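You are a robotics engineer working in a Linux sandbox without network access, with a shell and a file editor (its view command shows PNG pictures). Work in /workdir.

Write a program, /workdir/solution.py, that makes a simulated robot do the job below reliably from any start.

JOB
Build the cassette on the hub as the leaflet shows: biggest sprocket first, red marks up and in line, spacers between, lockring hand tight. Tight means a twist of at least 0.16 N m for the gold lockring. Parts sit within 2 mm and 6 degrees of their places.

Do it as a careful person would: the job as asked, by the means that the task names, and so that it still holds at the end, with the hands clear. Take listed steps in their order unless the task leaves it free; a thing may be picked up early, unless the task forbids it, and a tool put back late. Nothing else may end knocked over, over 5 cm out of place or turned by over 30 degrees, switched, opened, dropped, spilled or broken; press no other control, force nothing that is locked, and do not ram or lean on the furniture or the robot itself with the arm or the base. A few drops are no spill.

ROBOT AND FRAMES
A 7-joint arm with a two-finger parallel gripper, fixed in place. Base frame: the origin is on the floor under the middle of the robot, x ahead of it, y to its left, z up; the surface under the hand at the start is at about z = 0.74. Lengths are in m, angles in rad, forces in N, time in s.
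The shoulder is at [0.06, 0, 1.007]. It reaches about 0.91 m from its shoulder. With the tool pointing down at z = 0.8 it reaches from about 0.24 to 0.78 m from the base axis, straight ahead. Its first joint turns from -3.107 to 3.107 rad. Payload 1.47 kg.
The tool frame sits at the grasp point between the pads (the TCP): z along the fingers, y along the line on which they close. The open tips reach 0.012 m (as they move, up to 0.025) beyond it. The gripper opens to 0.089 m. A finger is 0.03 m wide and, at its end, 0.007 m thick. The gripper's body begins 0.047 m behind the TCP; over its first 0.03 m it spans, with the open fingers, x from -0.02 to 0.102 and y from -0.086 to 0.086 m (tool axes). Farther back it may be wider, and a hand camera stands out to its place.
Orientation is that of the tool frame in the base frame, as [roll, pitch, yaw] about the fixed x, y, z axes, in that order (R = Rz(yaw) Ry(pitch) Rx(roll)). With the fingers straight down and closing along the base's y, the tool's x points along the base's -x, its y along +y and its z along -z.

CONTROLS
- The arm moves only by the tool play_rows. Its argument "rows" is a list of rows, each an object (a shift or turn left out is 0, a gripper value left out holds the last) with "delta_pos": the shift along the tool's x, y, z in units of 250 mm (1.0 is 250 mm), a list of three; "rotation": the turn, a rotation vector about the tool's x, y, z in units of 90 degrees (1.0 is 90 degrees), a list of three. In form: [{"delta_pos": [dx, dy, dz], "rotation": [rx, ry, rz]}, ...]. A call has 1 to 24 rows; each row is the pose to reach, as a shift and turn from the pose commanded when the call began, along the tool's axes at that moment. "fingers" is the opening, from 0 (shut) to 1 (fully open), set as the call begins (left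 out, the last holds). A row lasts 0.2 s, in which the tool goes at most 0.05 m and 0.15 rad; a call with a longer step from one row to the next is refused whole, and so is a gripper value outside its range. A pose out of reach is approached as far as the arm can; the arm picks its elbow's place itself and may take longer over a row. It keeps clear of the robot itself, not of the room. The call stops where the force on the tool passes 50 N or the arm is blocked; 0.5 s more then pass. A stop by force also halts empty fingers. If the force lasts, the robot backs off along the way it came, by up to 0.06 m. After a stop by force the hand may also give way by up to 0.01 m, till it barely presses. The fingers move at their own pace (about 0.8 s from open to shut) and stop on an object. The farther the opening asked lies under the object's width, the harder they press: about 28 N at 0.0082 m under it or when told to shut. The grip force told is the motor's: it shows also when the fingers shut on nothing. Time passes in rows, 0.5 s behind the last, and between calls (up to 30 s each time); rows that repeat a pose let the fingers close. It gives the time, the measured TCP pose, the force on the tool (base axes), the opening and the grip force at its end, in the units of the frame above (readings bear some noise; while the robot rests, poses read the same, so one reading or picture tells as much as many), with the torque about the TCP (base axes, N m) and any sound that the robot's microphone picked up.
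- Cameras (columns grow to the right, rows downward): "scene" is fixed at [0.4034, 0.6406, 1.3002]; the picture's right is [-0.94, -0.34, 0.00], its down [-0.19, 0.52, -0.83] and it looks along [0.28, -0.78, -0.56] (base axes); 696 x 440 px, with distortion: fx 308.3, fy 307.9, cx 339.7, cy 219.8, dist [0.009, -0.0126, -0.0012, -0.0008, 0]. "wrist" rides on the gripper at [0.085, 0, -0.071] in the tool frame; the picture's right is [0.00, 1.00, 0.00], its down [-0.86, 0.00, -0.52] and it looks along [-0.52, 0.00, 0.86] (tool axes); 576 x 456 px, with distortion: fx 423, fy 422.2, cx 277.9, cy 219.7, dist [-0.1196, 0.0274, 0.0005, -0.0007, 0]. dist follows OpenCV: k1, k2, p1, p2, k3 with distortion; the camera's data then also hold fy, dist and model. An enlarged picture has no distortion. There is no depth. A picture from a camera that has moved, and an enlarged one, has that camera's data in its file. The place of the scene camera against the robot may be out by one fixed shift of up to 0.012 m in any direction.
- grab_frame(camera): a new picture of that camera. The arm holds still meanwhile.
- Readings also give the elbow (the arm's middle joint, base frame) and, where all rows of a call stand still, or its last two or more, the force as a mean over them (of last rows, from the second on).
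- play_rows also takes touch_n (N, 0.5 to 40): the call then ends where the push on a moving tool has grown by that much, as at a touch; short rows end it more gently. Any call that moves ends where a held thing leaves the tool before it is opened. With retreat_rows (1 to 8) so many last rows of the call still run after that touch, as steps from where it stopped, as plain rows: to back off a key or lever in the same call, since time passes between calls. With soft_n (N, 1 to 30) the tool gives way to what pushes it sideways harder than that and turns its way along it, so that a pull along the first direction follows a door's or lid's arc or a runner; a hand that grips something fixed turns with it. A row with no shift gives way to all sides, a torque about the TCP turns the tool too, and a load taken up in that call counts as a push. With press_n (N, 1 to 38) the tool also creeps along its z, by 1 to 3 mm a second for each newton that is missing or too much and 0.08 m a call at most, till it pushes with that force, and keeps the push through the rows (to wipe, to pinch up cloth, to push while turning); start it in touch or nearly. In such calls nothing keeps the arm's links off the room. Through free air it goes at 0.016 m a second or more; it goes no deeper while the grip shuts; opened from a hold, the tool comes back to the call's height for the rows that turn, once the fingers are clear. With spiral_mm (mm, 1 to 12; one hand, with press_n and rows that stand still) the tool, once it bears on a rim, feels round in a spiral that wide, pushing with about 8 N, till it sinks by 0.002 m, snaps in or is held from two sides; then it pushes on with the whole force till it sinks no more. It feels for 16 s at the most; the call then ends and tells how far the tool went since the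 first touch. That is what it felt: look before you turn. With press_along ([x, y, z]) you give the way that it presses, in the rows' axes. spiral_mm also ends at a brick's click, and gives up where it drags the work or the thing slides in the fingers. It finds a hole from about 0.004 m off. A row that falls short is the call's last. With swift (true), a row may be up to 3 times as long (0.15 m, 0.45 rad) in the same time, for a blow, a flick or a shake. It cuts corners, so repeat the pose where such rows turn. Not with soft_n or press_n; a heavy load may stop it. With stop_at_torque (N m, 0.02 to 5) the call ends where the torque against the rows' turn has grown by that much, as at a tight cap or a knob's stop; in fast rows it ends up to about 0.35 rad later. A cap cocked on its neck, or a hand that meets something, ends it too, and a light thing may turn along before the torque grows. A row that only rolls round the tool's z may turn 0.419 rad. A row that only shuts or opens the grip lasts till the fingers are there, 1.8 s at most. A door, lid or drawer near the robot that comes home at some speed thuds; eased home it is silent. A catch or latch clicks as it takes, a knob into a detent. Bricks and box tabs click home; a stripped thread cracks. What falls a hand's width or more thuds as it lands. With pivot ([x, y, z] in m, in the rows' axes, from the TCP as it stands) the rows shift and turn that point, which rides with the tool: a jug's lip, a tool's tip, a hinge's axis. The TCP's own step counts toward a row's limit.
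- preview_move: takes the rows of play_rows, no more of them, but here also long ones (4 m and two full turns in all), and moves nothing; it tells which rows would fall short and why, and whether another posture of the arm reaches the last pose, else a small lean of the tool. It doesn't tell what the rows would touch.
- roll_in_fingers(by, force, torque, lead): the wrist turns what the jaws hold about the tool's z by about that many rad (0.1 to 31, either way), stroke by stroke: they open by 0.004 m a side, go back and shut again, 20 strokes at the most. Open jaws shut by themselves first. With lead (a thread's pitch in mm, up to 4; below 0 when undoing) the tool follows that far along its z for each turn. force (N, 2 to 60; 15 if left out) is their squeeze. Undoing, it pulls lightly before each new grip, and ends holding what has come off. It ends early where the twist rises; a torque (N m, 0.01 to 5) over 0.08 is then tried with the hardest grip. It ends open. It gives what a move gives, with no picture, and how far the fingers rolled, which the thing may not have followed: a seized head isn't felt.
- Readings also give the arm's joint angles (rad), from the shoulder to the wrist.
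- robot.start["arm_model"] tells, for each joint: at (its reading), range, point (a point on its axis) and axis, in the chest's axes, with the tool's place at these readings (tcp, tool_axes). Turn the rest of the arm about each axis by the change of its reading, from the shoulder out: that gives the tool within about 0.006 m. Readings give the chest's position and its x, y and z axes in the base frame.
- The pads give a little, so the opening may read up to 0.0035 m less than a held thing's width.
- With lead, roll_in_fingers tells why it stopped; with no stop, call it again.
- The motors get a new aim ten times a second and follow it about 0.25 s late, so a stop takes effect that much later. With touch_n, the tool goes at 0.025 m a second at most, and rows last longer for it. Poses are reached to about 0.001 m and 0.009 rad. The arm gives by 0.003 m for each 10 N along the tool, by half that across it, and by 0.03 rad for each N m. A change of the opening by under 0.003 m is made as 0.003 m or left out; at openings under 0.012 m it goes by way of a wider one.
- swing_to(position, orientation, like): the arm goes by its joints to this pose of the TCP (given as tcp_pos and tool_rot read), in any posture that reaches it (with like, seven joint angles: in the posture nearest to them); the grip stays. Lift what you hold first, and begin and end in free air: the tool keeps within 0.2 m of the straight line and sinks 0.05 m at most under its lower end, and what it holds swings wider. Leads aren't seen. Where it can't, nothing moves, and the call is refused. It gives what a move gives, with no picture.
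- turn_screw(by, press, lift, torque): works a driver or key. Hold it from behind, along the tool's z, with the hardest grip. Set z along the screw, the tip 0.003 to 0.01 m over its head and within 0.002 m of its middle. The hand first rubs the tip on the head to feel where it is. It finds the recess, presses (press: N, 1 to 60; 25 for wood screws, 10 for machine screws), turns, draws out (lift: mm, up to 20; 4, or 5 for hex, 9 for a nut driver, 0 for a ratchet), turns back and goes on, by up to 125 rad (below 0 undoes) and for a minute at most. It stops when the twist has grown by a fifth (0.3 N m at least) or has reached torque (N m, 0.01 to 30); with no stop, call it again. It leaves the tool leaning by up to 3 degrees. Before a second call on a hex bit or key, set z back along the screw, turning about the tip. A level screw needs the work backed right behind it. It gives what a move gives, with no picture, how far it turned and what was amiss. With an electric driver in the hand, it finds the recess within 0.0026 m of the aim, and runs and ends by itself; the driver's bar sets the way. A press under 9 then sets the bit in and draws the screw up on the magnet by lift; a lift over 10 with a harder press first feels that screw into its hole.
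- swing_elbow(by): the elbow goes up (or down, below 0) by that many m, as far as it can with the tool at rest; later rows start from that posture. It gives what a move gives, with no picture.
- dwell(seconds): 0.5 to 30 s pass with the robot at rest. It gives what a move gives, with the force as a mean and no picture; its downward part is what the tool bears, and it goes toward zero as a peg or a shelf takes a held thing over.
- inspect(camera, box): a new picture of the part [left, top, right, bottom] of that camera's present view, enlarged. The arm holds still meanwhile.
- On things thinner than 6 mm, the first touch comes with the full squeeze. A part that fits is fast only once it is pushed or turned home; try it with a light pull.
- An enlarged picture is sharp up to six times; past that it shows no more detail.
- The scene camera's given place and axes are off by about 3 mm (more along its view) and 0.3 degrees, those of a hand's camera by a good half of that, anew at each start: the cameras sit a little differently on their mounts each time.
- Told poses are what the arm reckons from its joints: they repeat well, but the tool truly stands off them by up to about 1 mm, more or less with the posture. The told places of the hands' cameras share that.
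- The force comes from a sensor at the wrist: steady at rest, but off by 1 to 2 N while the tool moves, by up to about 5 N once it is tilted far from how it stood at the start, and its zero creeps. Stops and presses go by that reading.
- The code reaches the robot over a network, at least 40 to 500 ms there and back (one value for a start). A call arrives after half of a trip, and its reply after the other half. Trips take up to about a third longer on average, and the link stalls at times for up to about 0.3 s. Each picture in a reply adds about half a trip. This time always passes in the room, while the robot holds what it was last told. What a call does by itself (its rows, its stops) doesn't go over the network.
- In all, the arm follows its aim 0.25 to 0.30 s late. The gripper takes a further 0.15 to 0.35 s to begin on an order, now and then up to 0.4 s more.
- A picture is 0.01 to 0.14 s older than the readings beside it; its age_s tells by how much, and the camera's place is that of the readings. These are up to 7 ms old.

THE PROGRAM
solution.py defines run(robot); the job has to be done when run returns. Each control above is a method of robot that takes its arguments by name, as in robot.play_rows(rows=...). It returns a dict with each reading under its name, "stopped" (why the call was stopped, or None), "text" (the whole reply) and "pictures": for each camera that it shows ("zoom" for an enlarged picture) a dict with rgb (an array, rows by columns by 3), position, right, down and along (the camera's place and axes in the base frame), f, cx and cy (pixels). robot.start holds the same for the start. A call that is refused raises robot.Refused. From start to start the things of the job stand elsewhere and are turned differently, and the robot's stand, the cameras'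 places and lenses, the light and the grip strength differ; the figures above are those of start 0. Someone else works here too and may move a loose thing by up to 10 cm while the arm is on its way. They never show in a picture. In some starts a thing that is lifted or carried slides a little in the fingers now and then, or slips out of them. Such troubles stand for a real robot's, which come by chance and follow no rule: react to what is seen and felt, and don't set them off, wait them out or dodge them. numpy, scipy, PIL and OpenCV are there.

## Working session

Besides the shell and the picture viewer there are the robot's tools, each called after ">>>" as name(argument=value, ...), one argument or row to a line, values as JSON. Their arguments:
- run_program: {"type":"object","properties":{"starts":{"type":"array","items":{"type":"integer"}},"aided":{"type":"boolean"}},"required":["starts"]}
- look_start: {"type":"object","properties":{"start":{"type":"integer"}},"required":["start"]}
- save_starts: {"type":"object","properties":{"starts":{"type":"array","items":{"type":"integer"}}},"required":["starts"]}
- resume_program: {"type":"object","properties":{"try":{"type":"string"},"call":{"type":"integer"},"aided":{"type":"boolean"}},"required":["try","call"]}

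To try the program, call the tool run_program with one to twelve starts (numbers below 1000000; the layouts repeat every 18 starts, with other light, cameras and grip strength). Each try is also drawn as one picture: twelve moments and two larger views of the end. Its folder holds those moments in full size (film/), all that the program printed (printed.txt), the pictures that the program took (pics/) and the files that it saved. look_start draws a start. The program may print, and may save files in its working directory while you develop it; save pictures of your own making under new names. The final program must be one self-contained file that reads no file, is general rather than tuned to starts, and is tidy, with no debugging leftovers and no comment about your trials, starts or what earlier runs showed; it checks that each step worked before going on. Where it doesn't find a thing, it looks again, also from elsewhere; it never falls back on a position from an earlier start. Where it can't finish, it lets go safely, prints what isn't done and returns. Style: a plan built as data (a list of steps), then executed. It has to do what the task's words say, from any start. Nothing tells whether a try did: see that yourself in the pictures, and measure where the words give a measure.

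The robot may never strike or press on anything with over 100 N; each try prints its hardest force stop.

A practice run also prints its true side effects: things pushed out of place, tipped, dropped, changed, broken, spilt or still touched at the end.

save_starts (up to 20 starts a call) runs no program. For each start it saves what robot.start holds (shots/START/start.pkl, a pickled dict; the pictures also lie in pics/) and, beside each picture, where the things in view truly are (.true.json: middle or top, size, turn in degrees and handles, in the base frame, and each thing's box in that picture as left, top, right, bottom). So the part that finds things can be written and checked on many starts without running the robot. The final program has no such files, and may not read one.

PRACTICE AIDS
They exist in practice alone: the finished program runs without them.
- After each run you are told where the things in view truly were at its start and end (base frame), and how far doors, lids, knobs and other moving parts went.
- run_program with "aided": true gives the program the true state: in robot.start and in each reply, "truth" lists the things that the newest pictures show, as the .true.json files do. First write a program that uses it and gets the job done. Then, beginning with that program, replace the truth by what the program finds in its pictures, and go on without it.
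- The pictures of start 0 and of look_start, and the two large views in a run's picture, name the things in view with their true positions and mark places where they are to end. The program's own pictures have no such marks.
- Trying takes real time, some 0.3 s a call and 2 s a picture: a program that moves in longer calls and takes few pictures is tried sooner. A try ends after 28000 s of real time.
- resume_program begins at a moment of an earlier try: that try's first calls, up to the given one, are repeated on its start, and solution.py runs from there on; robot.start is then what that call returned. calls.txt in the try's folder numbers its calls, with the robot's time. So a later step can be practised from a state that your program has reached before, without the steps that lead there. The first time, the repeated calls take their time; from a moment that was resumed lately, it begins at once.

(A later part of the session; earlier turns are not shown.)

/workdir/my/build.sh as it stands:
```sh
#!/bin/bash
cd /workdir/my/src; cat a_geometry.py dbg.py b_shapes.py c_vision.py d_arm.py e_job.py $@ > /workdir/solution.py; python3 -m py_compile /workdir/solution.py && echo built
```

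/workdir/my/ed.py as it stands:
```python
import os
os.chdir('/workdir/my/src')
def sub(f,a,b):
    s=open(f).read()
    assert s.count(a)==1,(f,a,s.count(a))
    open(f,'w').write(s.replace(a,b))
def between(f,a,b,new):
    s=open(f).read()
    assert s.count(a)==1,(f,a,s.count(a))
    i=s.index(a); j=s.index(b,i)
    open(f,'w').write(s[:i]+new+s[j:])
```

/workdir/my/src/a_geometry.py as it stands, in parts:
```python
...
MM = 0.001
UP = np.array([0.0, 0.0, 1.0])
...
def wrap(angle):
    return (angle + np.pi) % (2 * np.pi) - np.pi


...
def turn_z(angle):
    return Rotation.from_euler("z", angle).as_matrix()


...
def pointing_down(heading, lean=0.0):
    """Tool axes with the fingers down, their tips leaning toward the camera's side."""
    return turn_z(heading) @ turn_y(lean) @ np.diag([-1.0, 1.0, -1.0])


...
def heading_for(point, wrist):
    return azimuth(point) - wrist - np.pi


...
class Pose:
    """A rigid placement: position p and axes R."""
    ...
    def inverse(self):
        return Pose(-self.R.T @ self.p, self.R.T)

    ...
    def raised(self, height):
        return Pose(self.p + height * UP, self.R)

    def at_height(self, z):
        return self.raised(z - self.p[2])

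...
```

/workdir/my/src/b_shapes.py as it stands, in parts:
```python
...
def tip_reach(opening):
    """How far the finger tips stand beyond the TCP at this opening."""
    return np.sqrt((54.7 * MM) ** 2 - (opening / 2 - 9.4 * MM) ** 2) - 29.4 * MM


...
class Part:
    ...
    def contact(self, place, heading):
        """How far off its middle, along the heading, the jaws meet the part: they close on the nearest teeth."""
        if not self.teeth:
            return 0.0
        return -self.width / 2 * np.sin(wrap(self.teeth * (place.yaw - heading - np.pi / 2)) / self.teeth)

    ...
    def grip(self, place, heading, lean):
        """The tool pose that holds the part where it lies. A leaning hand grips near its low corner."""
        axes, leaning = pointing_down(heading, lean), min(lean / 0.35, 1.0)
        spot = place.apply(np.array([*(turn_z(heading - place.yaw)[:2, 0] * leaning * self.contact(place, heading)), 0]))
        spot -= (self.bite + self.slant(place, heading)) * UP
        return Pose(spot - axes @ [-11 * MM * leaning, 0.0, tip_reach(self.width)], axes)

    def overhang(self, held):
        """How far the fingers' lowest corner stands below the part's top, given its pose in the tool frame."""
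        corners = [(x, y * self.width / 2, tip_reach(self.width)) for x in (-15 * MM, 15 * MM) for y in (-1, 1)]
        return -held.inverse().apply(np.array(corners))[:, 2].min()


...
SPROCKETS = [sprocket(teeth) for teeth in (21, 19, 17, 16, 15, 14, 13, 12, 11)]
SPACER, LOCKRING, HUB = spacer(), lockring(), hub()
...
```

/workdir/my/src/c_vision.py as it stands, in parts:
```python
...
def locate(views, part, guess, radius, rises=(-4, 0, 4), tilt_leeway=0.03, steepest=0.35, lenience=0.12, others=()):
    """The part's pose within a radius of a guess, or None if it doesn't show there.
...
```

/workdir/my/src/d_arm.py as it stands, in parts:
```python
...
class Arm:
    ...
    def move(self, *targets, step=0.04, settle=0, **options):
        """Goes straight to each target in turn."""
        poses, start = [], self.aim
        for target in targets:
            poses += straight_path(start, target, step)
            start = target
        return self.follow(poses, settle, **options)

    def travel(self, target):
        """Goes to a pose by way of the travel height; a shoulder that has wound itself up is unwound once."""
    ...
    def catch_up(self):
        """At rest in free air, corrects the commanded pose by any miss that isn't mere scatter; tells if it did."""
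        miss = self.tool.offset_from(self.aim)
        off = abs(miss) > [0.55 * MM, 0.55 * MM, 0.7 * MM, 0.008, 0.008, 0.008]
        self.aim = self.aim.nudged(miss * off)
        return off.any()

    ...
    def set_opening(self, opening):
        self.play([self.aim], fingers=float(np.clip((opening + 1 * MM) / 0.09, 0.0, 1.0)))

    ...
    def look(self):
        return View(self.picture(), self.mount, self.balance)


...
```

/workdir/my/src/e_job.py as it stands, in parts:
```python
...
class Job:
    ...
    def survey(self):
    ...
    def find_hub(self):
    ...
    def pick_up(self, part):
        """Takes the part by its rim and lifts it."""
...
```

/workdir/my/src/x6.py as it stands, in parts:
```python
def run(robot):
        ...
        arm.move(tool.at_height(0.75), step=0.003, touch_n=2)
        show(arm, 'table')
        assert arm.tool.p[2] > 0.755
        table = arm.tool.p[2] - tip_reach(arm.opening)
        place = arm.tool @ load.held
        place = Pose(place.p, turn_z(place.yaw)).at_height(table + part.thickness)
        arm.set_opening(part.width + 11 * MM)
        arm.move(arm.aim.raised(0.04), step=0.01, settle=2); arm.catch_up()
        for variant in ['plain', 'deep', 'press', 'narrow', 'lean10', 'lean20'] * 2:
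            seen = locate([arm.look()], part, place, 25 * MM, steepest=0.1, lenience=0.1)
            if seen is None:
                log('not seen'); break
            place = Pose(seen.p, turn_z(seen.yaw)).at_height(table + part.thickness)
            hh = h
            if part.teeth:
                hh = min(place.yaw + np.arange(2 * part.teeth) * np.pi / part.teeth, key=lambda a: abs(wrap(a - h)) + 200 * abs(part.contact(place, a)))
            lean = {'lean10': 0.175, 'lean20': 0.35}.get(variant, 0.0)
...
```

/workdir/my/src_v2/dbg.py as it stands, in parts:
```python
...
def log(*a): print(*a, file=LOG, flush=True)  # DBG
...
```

>>> run_program(
  starts=[10],
)

```text
start 10: the program crashed; ended at 78 s after 33 calls; force stops 0; side effects: cs spacer is still touched; picture: runs/032_start10/film.png
truly, at the start (base frame, m): twenty-one tooth sprocket middle [0.272, 0.349, 0.777], turned -62.0 degrees; blue spacer middle [0.468, 0.096, 0.771], turned -42.0 degrees; nineteen tooth sprocket middle [0.35, 0.265, 0.777], turned -59.0 degrees; blue spacer middle [0.516, 0.053, 0.771], turned -42.0 degrees; seventeen tooth sprocket middle [0.421, 0.192, 0.777], turned -23.0 degrees; blue spacer middle [0.563, 0.011, 0.771], turned -42.0 degrees; sixteen tooth sprocket middle [0.35, 0.429, 0.777], turned -74.0 degrees; blue spacer middle [0.511, 0.144, 0.771], turned -42.0 degrees; fifteen tooth sprocket middle [0.414, 0.352, 0.777], turned -38.0 degrees; blue spacer middle [0.559, 0.101, 0.771], turned -42.0 degrees; fourteen tooth sprocket middle [0.481, 0.275, 0.777], turned -29.0 degrees; blue spacer middle [0.606, 0.058, 0.771], turned -42.0 degrees; thirteen tooth sprocket middle [0.422, 0.49, 0.777], turned -67.0 degrees; blue spacer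 middle [0.554, 0.191, 0.771], turned -42.0 degrees; twelve tooth sprocket middle [0.484, 0.417, 0.777], turned -76.0 degrees; blue spacer middle [0.602, 0.148, 0.771], turned -42.0 degrees
truly, at the end (base frame, m): twenty-one tooth sprocket middle [0.272, 0.349, 0.777], turned -62.0 degrees; blue spacer middle [0.468, 0.096, 0.771], turned -42.0 degrees; nineteen tooth sprocket middle [0.35, 0.265, 0.777], turned -59.0 degrees; blue spacer middle [0.516, 0.053, 0.771], turned -42.0 degrees; seventeen tooth sprocket middle [0.421, 0.192, 0.777], turned -23.0 degrees; blue spacer middle [0.563, 0.011, 0.771], turned -42.0 degrees; sixteen tooth sprocket middle [0.35, 0.429, 0.777], turned -74.0 degrees; blue spacer middle [0.511, 0.144, 0.771], turned -42.0 degrees; fifteen tooth sprocket middle [0.414, 0.352, 0.777], turned -38.0 degrees; blue spacer middle [0.559, 0.101, 0.771], turned -42.0 degrees; fourteen tooth sprocket middle [0.481, 0.275, 0.777], turned -29.0 degrees; blue spacer middle [0.606, 0.058, 0.771], turned -42.0 degrees; thirteen tooth sprocket middle [0.422, 0.49, 0.777], turned -67.0 degrees; blue spacer middle [0.554, 0.191, 0.771], turned -42.0 degrees; twelve tooth sprocket middle [0.484, 0.417, 0.777], turned -76.0 degrees; blue spacer middle [0.153, 0.48, 0.741], turned -103.0 degrees
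Traceback (most recent call last):
  File "solution.py", line 1457, in run
    arm.move(grip.raised(0.03), step=0.004, settle=2); arm.catch_up()
    ~~~~~~~~^^^^^^^^^^^^^^^^^^^^^^^^^^^^^^^^^^^^^^^^^
  File "solution.py", line 732, in move
    return self.follow(poses, settle, **options)
           ~~~~~~~~~~~^^^^^^^^^^^^^^^^^^^^^^^^^^
  File "solution.py", line 724, in follow
    return all(self.play(poses[i:i + 24], **options) for i in range(0, len(poses), 24))
  File "solution.py", line 724, in <genexpr>
    return all(self.play(poses[i:i + 24], **options) for i in range(0, len(poses), 24))
               ~~~~~~~~~^^^^^^^^^^^^^^^^^^^^^^^^^^^^
  File "solution.py", line 717, in play
    raise Setback("it slipped out of the fingers")
<run_path>.Setback: it slipped out of the fingers
```

```bash
cd /workdir/runs; grep "RESULT\|table\|not seen" $(ls -d 032*)/log.txt | cut -c1-170
```

```text
  table t 64.9 p [150.1 479.7 764. ] err [ 0.1  -0.3   0.   -0.07 -0.4   2.55] F [0.2, 0.3, 0.3] T [-0.05, 0.01, 0.0] w 0.0412 g 27.9 q [0.55 0.29]
```

```bash
cd /workdir/my; python3 - <<'E'
from ed import *
sub('x6.py',"""            arm.move(grip.raised(0.03), step=0.004, settle=2); arm.catch_up()
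""","""            try:
                arm.move(grip.raised(0.03), step=0.004, settle=2); arm.catch_up()
            except Setback:
                log('RESULT slipped at', (arm.tool.p[2] - z1) * 1000)
                arm.move(grip.raised(0.03), step=0.004, settle=2); arm.catch_up()
""")
sub('x6.py',"['plain', 'deep', 'press', 'narrow', 'lean10', 'lean20'] * 2","['plain', 'deep', 'press', 'lean10', 'lean20'] * 2")
E
./build.sh x6.py
```

```text
built
```

>>> run_program(
  starts=[10],
)

```text
start 10: the program crashed; ended at 365 s after 200 calls; force stops 0; side effects: none; picture: runs/033_start10/film.png
truly, at the start (base frame, m): twenty-one tooth sprocket middle [0.272, 0.349, 0.777], turned -62.0 degrees; blue spacer middle [0.468, 0.096, 0.771], turned -42.0 degrees; nineteen tooth sprocket middle [0.35, 0.265, 0.777], turned -59.0 degrees; blue spacer middle [0.516, 0.053, 0.771], turned -42.0 degrees; seventeen tooth sprocket middle [0.421, 0.192, 0.777], turned -23.0 degrees; blue spacer middle [0.563, 0.011, 0.771], turned -42.0 degrees; sixteen tooth sprocket middle [0.35, 0.429, 0.777], turned -74.0 degrees; blue spacer middle [0.511, 0.144, 0.771], turned -42.0 degrees; fifteen tooth sprocket middle [0.414, 0.352, 0.777], turned -38.0 degrees; blue spacer middle [0.559, 0.101, 0.771], turned -42.0 degrees; fourteen tooth sprocket middle [0.481, 0.275, 0.777], turned -29.0 degrees; blue spacer middle [0.606, 0.058, 0.771], turned -42.0 degrees; thirteen tooth sprocket middle [0.422, 0.49, 0.777], turned -67.0 degrees; blue spacer middle [0.554, 0.191, 0.771], turned -42.0 degrees; twelve tooth sprocket middle [0.484, 0.417, 0.777], turned -76.0 degrees; blue spacer middle [0.602, 0.148, 0.771], turned -42.0 degrees
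truly, at the end (base frame, m): twenty-one tooth sprocket middle [0.272, 0.349, 0.777], turned -62.0 degrees; blue spacer middle [0.468, 0.096, 0.771], turned -42.0 degrees; nineteen tooth sprocket middle [0.35, 0.265, 0.777], turned -59.0 degrees; blue spacer middle [0.516, 0.053, 0.771], turned -42.0 degrees; seventeen tooth sprocket middle [0.421, 0.192, 0.777], turned -23.0 degrees; blue spacer middle [0.563, 0.011, 0.771], turned -42.0 degrees; sixteen tooth sprocket middle [0.052, 0.557, 0.741], turned -69.0 degrees; blue spacer middle [0.511, 0.144, 0.771], turned -42.0 degrees; fifteen tooth sprocket middle [0.414, 0.352, 0.777], turned -38.0 degrees; blue spacer middle [0.559, 0.101, 0.771], turned -42.0 degrees; fourteen tooth sprocket middle [0.481, 0.275, 0.777], turned -29.0 degrees; blue spacer middle [0.606, 0.058, 0.771], turned -42.0 degrees; thirteen tooth sprocket middle [0.422, 0.49, 0.777], turned -67.0 degrees; blue spacer middle [0.554, 0.191, 0.771], turned -42.0 degrees; twelve tooth sprocket middle [0.484, 0.417, 0.777], turned -76.0 degrees; blue spacer middle [0.158, 0.478, 0.741], turned -82.0 degrees
Traceback (most recent call last):
  File "solution.py", line 1468, in run
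    arm.move(grip, step=0.003, touch_n=2)
    ~~~~~~~~^^^^^^^^^^^^^^^^^^^^^^^^^^^^^
  File "solution.py", line 732, in move
    return self.follow(poses, settle, **options)
           ~~~~~~~~~~~^^^^^^^^^^^^^^^^^^^^^^^^^^
  File "solution.py", line 724, in follow
    return all(self.play(poses[i:i + 24], **options) for i in range(0, len(poses), 24))
  File "solution.py", line 724, in <genexpr>
    return all(self.play(poses[i:i + 24], **options) for i in range(0, len(poses), 24))
               ~~~~~~~~~^^^^^^^^^^^^^^^^^^^^^^^^^^^^
  File "solution.py", line 717, in play
    raise Setback("it slipped out of the fingers")
<run_path>.Setback: it slipped out of the fingers
```

```bash
cd /workdir/runs; grep "RESULT\|table\|not seen" $(ls -d 033*)/log.txt | cut -c1-170
```

```text
  table t 60.2 p [149.6 480.4 764. ] err [-0.4   0.4   0.    1.89 -0.77  3.55] F [0.2, 0.5, 0.3] T [-0.07, 0.02, 0.0] w 0.0412 g 27.9 q [0.54 0.29]
RESULT slipped at 6.700000000000039
RESULT spacer plain tips -0.2 F 0.7 -> 0.2 F 4.8 w 0.0412 0.0304 None
RESULT slipped at 4.1999999999999815
RESULT spacer deep tips -0.0 F 0.3 -> 0.3 F 8.0 w 0.0412 0.0296 None
RESULT slipped at 5.900000000000016
RESULT spacer press tips -0.0 F 2.6 -> 0.4 F 5.9 w 0.0412 0.0296 None
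RESULT slipped at 7.900000000000018
RESULT spacer lean10 tips 2.1 F 0.0 -> 2.5 F 3.8 w 0.0404 0.0296 None
RESULT spacer lean20 tips 3.5 F 0.8 -> 3.6 F 4.0 w 0.0404 0.0404 ('overhang 1.9', array([0.11, 0.16]))
RESULT slipped at 3.0999999999999917
RESULT spacer plain tips -0.0 F 0.6 -> 0.3 F 4.0 w 0.0412 0.03 None
RESULT slipped at 7.000000000000006
RESULT spacer deep tips -0.2 F 0.8 -> 0.6 F 7.6 w 0.0412 0.03 None
RESULT slipped at 11.00000000000001
RESULT spacer press tips -0.3 F 0.2 -> 0.0 F 5.9 w 0.0412 0.0312 None
RESULT spacer lean10 tips 2.1 F 0.2 -> 4.2 F 8.9 w 0.0304 0.03 None
RESULT spacer lean20 tips 3.7 F 0.6 -> 5.6 F 10.1 w 0.0304 0.03 None
  table t 251.9 p [ 59.9 560.2 759.7] err [-0.1   0.2   0.   -2.    0.41 -1.8 ] F [-0.1, 0.2, 0.2] T [-0.01, -0.01, 0.0] w 0.0668 g 27.8 q [0.56 0.33]
RESULT 16-tooth sprocket plain tips 0.1 F 0.0 -> -0.1 F 3.9 w 0.0668 0.0668 ('overhang 1.4', array([ 0.15, -0.27]))
RESULT 16-tooth sprocket deep tips 0.3 F -0.4 -> 0.0 F 6.9 w 0.0668 0.0668 ('overhang 1.3', array([ 0.07, -0.41]))
RESULT 16-tooth sprocket press tips 0.2 F -0.2 -> 0.2 F 6.4 w 0.0668 0.0668 ('overhang 1.3', array([ 0.06, -0.29]))
RESULT 16-tooth sprocket lean10 tips 2.1 F -0.3 -> 2.2 F 4.1 w 0.0668 0.0668 ('overhang 1.4', array([ 0. , -0.3]))
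RESULT 16-tooth sprocket lean20 tips 4.3 F 0.1 -> 4.0 F 4.4 w 0.0668 0.0668 ('overhang 1.3', array([ 0.19, -0.18]))
RESULT 16-tooth sprocket plain tips 0.8 F -0.4 -> 0.1 F 5.0 w 0.0664 0.0664 ('overhang 1.4', array([-0.08, -0.82]))
```

```bash
cd /workdir/my; cat > src/x6.py <<'E'


def run(robot):
    job = Job(robot); arm = job.arm
    job.survey(); job.find_hub()
    def safe(f, *a, **k):
        try:
            f(*a, **k)
        except Setback:
            log('RESULT slipped at', arm.tool.p[2] * 1000)
            f(*a, **k)
    for part, spot, variants in ((SPACER, np.array([0.15, 0.48, 0.0]), [(0, 0, 0), (0, -0.7, 0), (0, -1.5, 0), (0, -3, 0), (0, -40, 1), (0, 0.3, 0), (0.35, -0.3, 0), (0, -40, 1), (0, -0.3, 0), (0.17, -0.3, 0)]),
                       (SPROCKETS[3], np.array([0.06, 0.56, 0.0]), [(0, 0, 0), (0, -0.7, 0), (0, -1.5, 0), (0, -12, 0), (0, 0.5, 0), (0.35, -0.5, 0)])):
        job.lost_at = None
        job.pick_up(part)
        load = job.load
        h = heading_for(spot, 0.0)
        tool = Pose(spot, pointing_down(h)).at_height(0.79)
        arm.travel(tool)
        arm.move(tool.at_height(0.75), step=0.003, touch_n=2)
        table = arm.tool.p[2] - tip_reach(arm.opening)
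        place = arm.tool @ load.held
        place = Pose(place.p, turn_z(place.yaw)).at_height(table + part.thickness)
        arm.set_opening(part.width + 11 * MM)
        arm.move(arm.aim.raised(0.04), step=0.01, settle=2); arm.catch_up()
        for lean, ask, wall in variants:
            seen = locate([arm.look()], part, place, 25 * MM, steepest=0.1, lenience=0.1)
            if seen is None:
                log('not seen'); break
            place = Pose(seen.p, turn_z(seen.yaw)).at_height(table + part.thickness)
            hh = h
            if part.teeth:
                hh = min(place.yaw + np.arange(2 * part.teeth) * np.pi / part.teeth, key=lambda a: abs(wrap(a - h)) + 200 * abs(part.contact(place, a)))
            grip = part.grip(place, hh, lean)
            if lean:
                axes = pointing_down(hh, lean)
                grip = Pose(place.p - part.bite * UP - axes @ [-13 * MM, 0, tip_reach(part.width)], axes)
            wide = part.width + 11 * MM
            if wall:
                grip = grip @ Pose([0, 13.5 * MM, 0]); wide = 22 * MM
                grip = grip.raised(-2 * MM + 3 * MM)
            arm.set_opening(wide)
            arm.move(grip.raised(0.03), grip.raised(0.012), step=0.015, settle=2)
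            arm.move(grip, step=0.003, touch_n=3)
            z0, f0 = arm.tool.p[2], arm.force[2]
            arm.set_opening(part.width + ask * MM)
            z1, f1, w1, g1 = arm.tool.p[2], arm.force[2], arm.opening, arm.reply['grasp_force']
            safe(arm.move, grip.raised(0.03), step=0.004, settle=2); arm.catch_up()
            res = []
            for k in range(2):
                view = arm.look()
                held = locate([view], part, place.raised(0.028), 10 * MM, lenience=0.2)
                res.append(None if held is None else ('overhang %.1f' % (1000 * part.overhang(view.tool.inverse() @ held)), np.degrees(held.R[:2, 2])))
                if k == 0:
                    safe(arm.move, grip.raised(0.08), grip.raised(0.03), step=0.04, settle=20)
            log('RESULT', part.name, (lean, ask, wall), 'tips %.1f -> %.1f F %.1f' % ((z0 - tip_reach(wide) - table) * 1000, (z1 - tip_reach(w1) - table) * 1000, f1), 'w', w1, arm.opening, 'g', g1, arm.reply['grasp_force'], res)
            safe(arm.move, grip.raised(0.004), step=0.01)
            safe(arm.move, grip, step=0.003, touch_n=2)
            arm.set_opening(wide)
            arm.move(grip.raised(0.02), part.grip(place, hh, 0.0).raised(0.045), step=0.01, settle=2); arm.catch_up()
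            arm.set_opening(part.width + 11 * MM)
        job.load = None
E
./build.sh x6.py
```

```text
built
```

>>> run_program(
  starts=[10],
)

```text
start 10: the program crashed; ended at 131 s after 60 calls; force stops 0; side effects: cs spacer is still touched; picture: runs/034_start10/film.png
truly, at the start (base frame, m): twenty-one tooth sprocket middle [0.272, 0.349, 0.777], turned -62.0 degrees; blue spacer middle [0.468, 0.096, 0.771], turned -42.0 degrees; nineteen tooth sprocket middle [0.35, 0.265, 0.777], turned -59.0 degrees; blue spacer middle [0.516, 0.053, 0.771], turned -42.0 degrees; seventeen tooth sprocket middle [0.421, 0.192, 0.777], turned -23.0 degrees; blue spacer middle [0.563, 0.011, 0.771], turned -42.0 degrees; sixteen tooth sprocket middle [0.35, 0.429, 0.777], turned -74.0 degrees; blue spacer middle [0.511, 0.144, 0.771], turned -42.0 degrees; fifteen tooth sprocket middle [0.414, 0.352, 0.777], turned -38.0 degrees; blue spacer middle [0.559, 0.101, 0.771], turned -42.0 degrees; fourteen tooth sprocket middle [0.481, 0.275, 0.777], turned -29.0 degrees; blue spacer middle [0.606, 0.058, 0.771], turned -42.0 degrees; thirteen tooth sprocket middle [0.422, 0.49, 0.777], turned -67.0 degrees; blue spacer middle [0.554, 0.191, 0.771], turned -42.0 degrees; twelve tooth sprocket middle [0.484, 0.417, 0.777], turned -76.0 degrees; blue spacer middle [0.602, 0.148, 0.771], turned -42.0 degrees
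truly, at the end (base frame, m): twenty-one tooth sprocket middle [0.272, 0.349, 0.777], turned -62.0 degrees; blue spacer middle [0.468, 0.096, 0.771], turned -42.0 degrees; nineteen tooth sprocket middle [0.35, 0.265, 0.777], turned -59.0 degrees; blue spacer middle [0.516, 0.053, 0.771], turned -42.0 degrees; seventeen tooth sprocket middle [0.421, 0.192, 0.777], turned -23.0 degrees; blue spacer middle [0.563, 0.011, 0.771], turned -42.0 degrees; sixteen tooth sprocket middle [0.35, 0.429, 0.777], turned -74.0 degrees; blue spacer middle [0.511, 0.144, 0.771], turned -42.0 degrees; fifteen tooth sprocket middle [0.414, 0.352, 0.777], turned -38.0 degrees; blue spacer middle [0.559, 0.101, 0.771], turned -42.0 degrees; fourteen tooth sprocket middle [0.481, 0.275, 0.777], turned -29.0 degrees; blue spacer middle [0.606, 0.058, 0.771], turned -42.0 degrees; thirteen tooth sprocket middle [0.422, 0.49, 0.777], turned -67.0 degrees; blue spacer middle [0.554, 0.191, 0.771], turned -42.0 degrees; twelve tooth sprocket middle [0.484, 0.417, 0.777], turned -76.0 degrees; blue spacer middle [0.149, 0.48, 0.741], turned -102.0 degrees
Traceback (most recent call last):
  File "solution.py", line 1457, in run
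    arm.set_opening(part.width + ask * MM)
    ~~~~~~~~~~~~~~~^^^^^^^^^^^^^^^^^^^^^^^
  File "solution.py", line 780, in set_opening
    self.play([self.aim], fingers=float(np.clip((opening + 1 * MM) / 0.09, 0.0, 1.0)))
    ~~~~~~~~~^^^^^^^^^^^^^^^^^^^^^^^^^^^^^^^^^^^^^^^^^^^^^^^^^^^^^^^^^^^^^^^^^^^^^^^^^
  File "solution.py", line 717, in play
    raise Setback("it slipped out of the fingers")
<run_path>.Setback: it slipped out of the fingers
```

```bash
cd /workdir/runs; grep "RESULT\|table\|not seen" $(ls -d 034*)/log.txt | sed 's/array//g' | cut -c1-190
```

```text
RESULT spacer (0, 0, 0) tips 0.1 -> 0.0 F 2.7 w 0.0424 0.0424 g 0.0 0.0 [None, None]
RESULT spacer (0, -0.7, 0) tips 0.4 -> 0.3 F 2.9 w 0.0412 0.0412 g 0.1 0.1 [None, None]
```

```bash
cd /workdir/my; python3 - <<'E'
from ed import *
sub('x6.py',"            arm.set_opening(part.width + ask * MM)\n","            safe(arm.set_opening, part.width + ask * MM)\n")
sub('x6.py',"[(0, 0, 0), (0, -0.7, 0), (0, -1.5, 0), (0, -3, 0), (0, -40, 1), (0, 0.3, 0), (0.35, -0.3, 0), (0, -40, 1), (0, -0.3, 0), (0.17, -0.3, 0)]","[(0, -40, 1), (0, -1.2, 0), (0, -2, 0), (0, -4, 0), (0.35, -2, 0), (0, -40, 1), (0.17, -2, 0), (0, -33, 1)]")
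sub('x6.py',"[(0, 0, 0), (0, -0.7, 0), (0, -1.5, 0), (0, -12, 0), (0, 0.5, 0), (0.35, -0.5, 0)]","[(0, -1.5, 0), (0, -12, 0), (0, -3, 0), (0.35, -12, 0)]")
E
./build.sh x6.py
```

```text
built
```

>>> run_program(
  starts=[10],
)

```text
start 10: the program ran to its end; ended at 423 s after 212 calls; force stops 1, the hardest at 50 N; side effects: none; picture: runs/035_start10/film.png
truly, at the start (base frame, m): twenty-one tooth sprocket middle [0.272, 0.349, 0.777], turned -62.0 degrees; blue spacer middle [0.468, 0.096, 0.771], turned -42.0 degrees; nineteen tooth sprocket middle [0.35, 0.265, 0.777], turned -59.0 degrees; blue spacer middle [0.516, 0.053, 0.771], turned -42.0 degrees; seventeen tooth sprocket middle [0.421, 0.192, 0.777], turned -23.0 degrees; blue spacer middle [0.563, 0.011, 0.771], turned -42.0 degrees; sixteen tooth sprocket middle [0.35, 0.429, 0.777], turned -74.0 degrees; blue spacer middle [0.511, 0.144, 0.771], turned -42.0 degrees; fifteen tooth sprocket middle [0.414, 0.352, 0.777], turned -38.0 degrees; blue spacer middle [0.559, 0.101, 0.771], turned -42.0 degrees; fourteen tooth sprocket middle [0.481, 0.275, 0.777], turned -29.0 degrees; blue spacer middle [0.606, 0.058, 0.771], turned -42.0 degrees; thirteen tooth sprocket middle [0.422, 0.49, 0.777], turned -67.0 degrees; blue spacer middle [0.554, 0.191, 0.771], turned -42.0 degrees; twelve tooth sprocket middle [0.484, 0.417, 0.777], turned -76.0 degrees; blue spacer middle [0.602, 0.148, 0.771], turned -42.0 degrees
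truly, at the end (base frame, m): twenty-one tooth sprocket middle [0.272, 0.349, 0.777], turned -62.0 degrees; blue spacer middle [0.468, 0.096, 0.771], turned -42.0 degrees; nineteen tooth sprocket middle [0.35, 0.265, 0.777], turned -59.0 degrees; blue spacer middle [0.516, 0.053, 0.771], turned -42.0 degrees; seventeen tooth sprocket middle [0.421, 0.192, 0.777], turned -23.0 degrees; blue spacer middle [0.563, 0.011, 0.771], turned -42.0 degrees; sixteen tooth sprocket middle [0.047, 0.542, 0.741], turned -39.0 degrees; blue spacer middle [0.511, 0.144, 0.771], turned -42.0 degrees; fifteen tooth sprocket middle [0.414, 0.352, 0.777], turned -38.0 degrees; blue spacer middle [0.559, 0.101, 0.771], turned -42.0 degrees; fourteen tooth sprocket middle [0.481, 0.275, 0.777], turned -29.0 degrees; blue spacer middle [0.606, 0.058, 0.771], turned -42.0 degrees; thirteen tooth sprocket middle [0.422, 0.49, 0.777], turned -67.0 degrees; blue spacer middle [0.554, 0.191, 0.771], turned -42.0 degrees; twelve tooth sprocket middle [0.484, 0.417, 0.777], turned -76.0 degrees; blue spacer middle [0.138, 0.486, 0.741], turned -121.0 degrees
```

```bash
cd /workdir/runs; grep "RESULT\|table\|not seen" $(ls -d 035*)/log.txt | sed 's/array//g' | cut -c1-190
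```

```text
RESULT slipped at 766.8000000000001
RESULT spacer (0, -40, 1) tips 0.2 -> 2.5 F 0.9 w 0.002 0.002 g 0.1 0.1 [None, None]
RESULT spacer (0, -1.2, 0) tips 0.1 -> 0.1 F 2.8 w 0.0412 0.0412 g 1.5 1.5 [('overhang 2.5', ([-0.  , -0.28])), ('overhang 2.4', ([-0.03, -0.28]))]
RESULT spacer (0, -2, 0) tips -0.1 -> 0.2 F 3.8 w 0.0412 0.0392 g 27.0 0.1 [None, None]
RESULT spacer (0, -4, 0) tips 0.2 -> 0.2 F 3.8 w 0.0408 0.0408 g 18.1 18.3 [('overhang 1.8', ([0.06, 0.01])), ('overhang 1.8', ([0.09, 0.04]))]
RESULT spacer (0.35, -2, 0) tips 3.9 -> 3.8 F 2.0 w 0.0408 0.0408 g 1.6 1.5 [('overhang 2.1', ([ 0.02, -0.03])), ('overhang 2.0', ([-0.1 ,  0.03]))]
RESULT slipped at 767.0
RESULT spacer (0, -40, 1) tips 0.3 -> 2.7 F 0.0 w 0.0016 0.0016 g 0.1 0.0 [None, None]
RESULT slipped at 767.8000000000001
RESULT spacer (0.17, -2, 0) tips 2.3 -> 4.0 F 1.4 w 0.0404 0.0404 g 0.1 0.2 [None, None]
RESULT slipped at 767.5
RESULT spacer (0, -33, 1) tips 0.5 -> 2.9 F 0.6 w 0.0092 0.0092 g 0.1 0.1 [None, None]
RESULT slipped at 759.5
RESULT 16-tooth sprocket (0, -1.5, 0) tips -0.0 -> -0.2 F -0.3 w 0.0668 0.0668 g 2.5 2.2 [('overhang 1.6', ([-0.03, -0.25])), ('overhang 1.6', ([ 0.19, -0.17]))]
RESULT 16-tooth sprocket (0, -12, 0) tips -0.3 -> 0.0 F 4.6 w 0.0668 0.0668 g 27.4 27.4 [('overhang 1.4', ([ 0.01, -0.42])), ('overhang 1.4', ([ 0.02, -0.5 ]))]
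RESULT 16-tooth sprocket (0, -3, 0) tips 0.8 -> 0.0 F 5.5 w 0.0668 0.0668 g 17.4 18.0 [('overhang 1.4', ([ 0.11, -0.44])), ('overhang 1.5', ([ 0.08, -0.77]))]
RESULT slipped at 790.4
RESULT 16-tooth sprocket (0.35, -12, 0) tips 4.0 -> 3.8 F 4.3 w 0.0668 0.0556 g 27.6 0.0 [('overhang 1.4', ([ 0.16, -0.2 ])), None]
```

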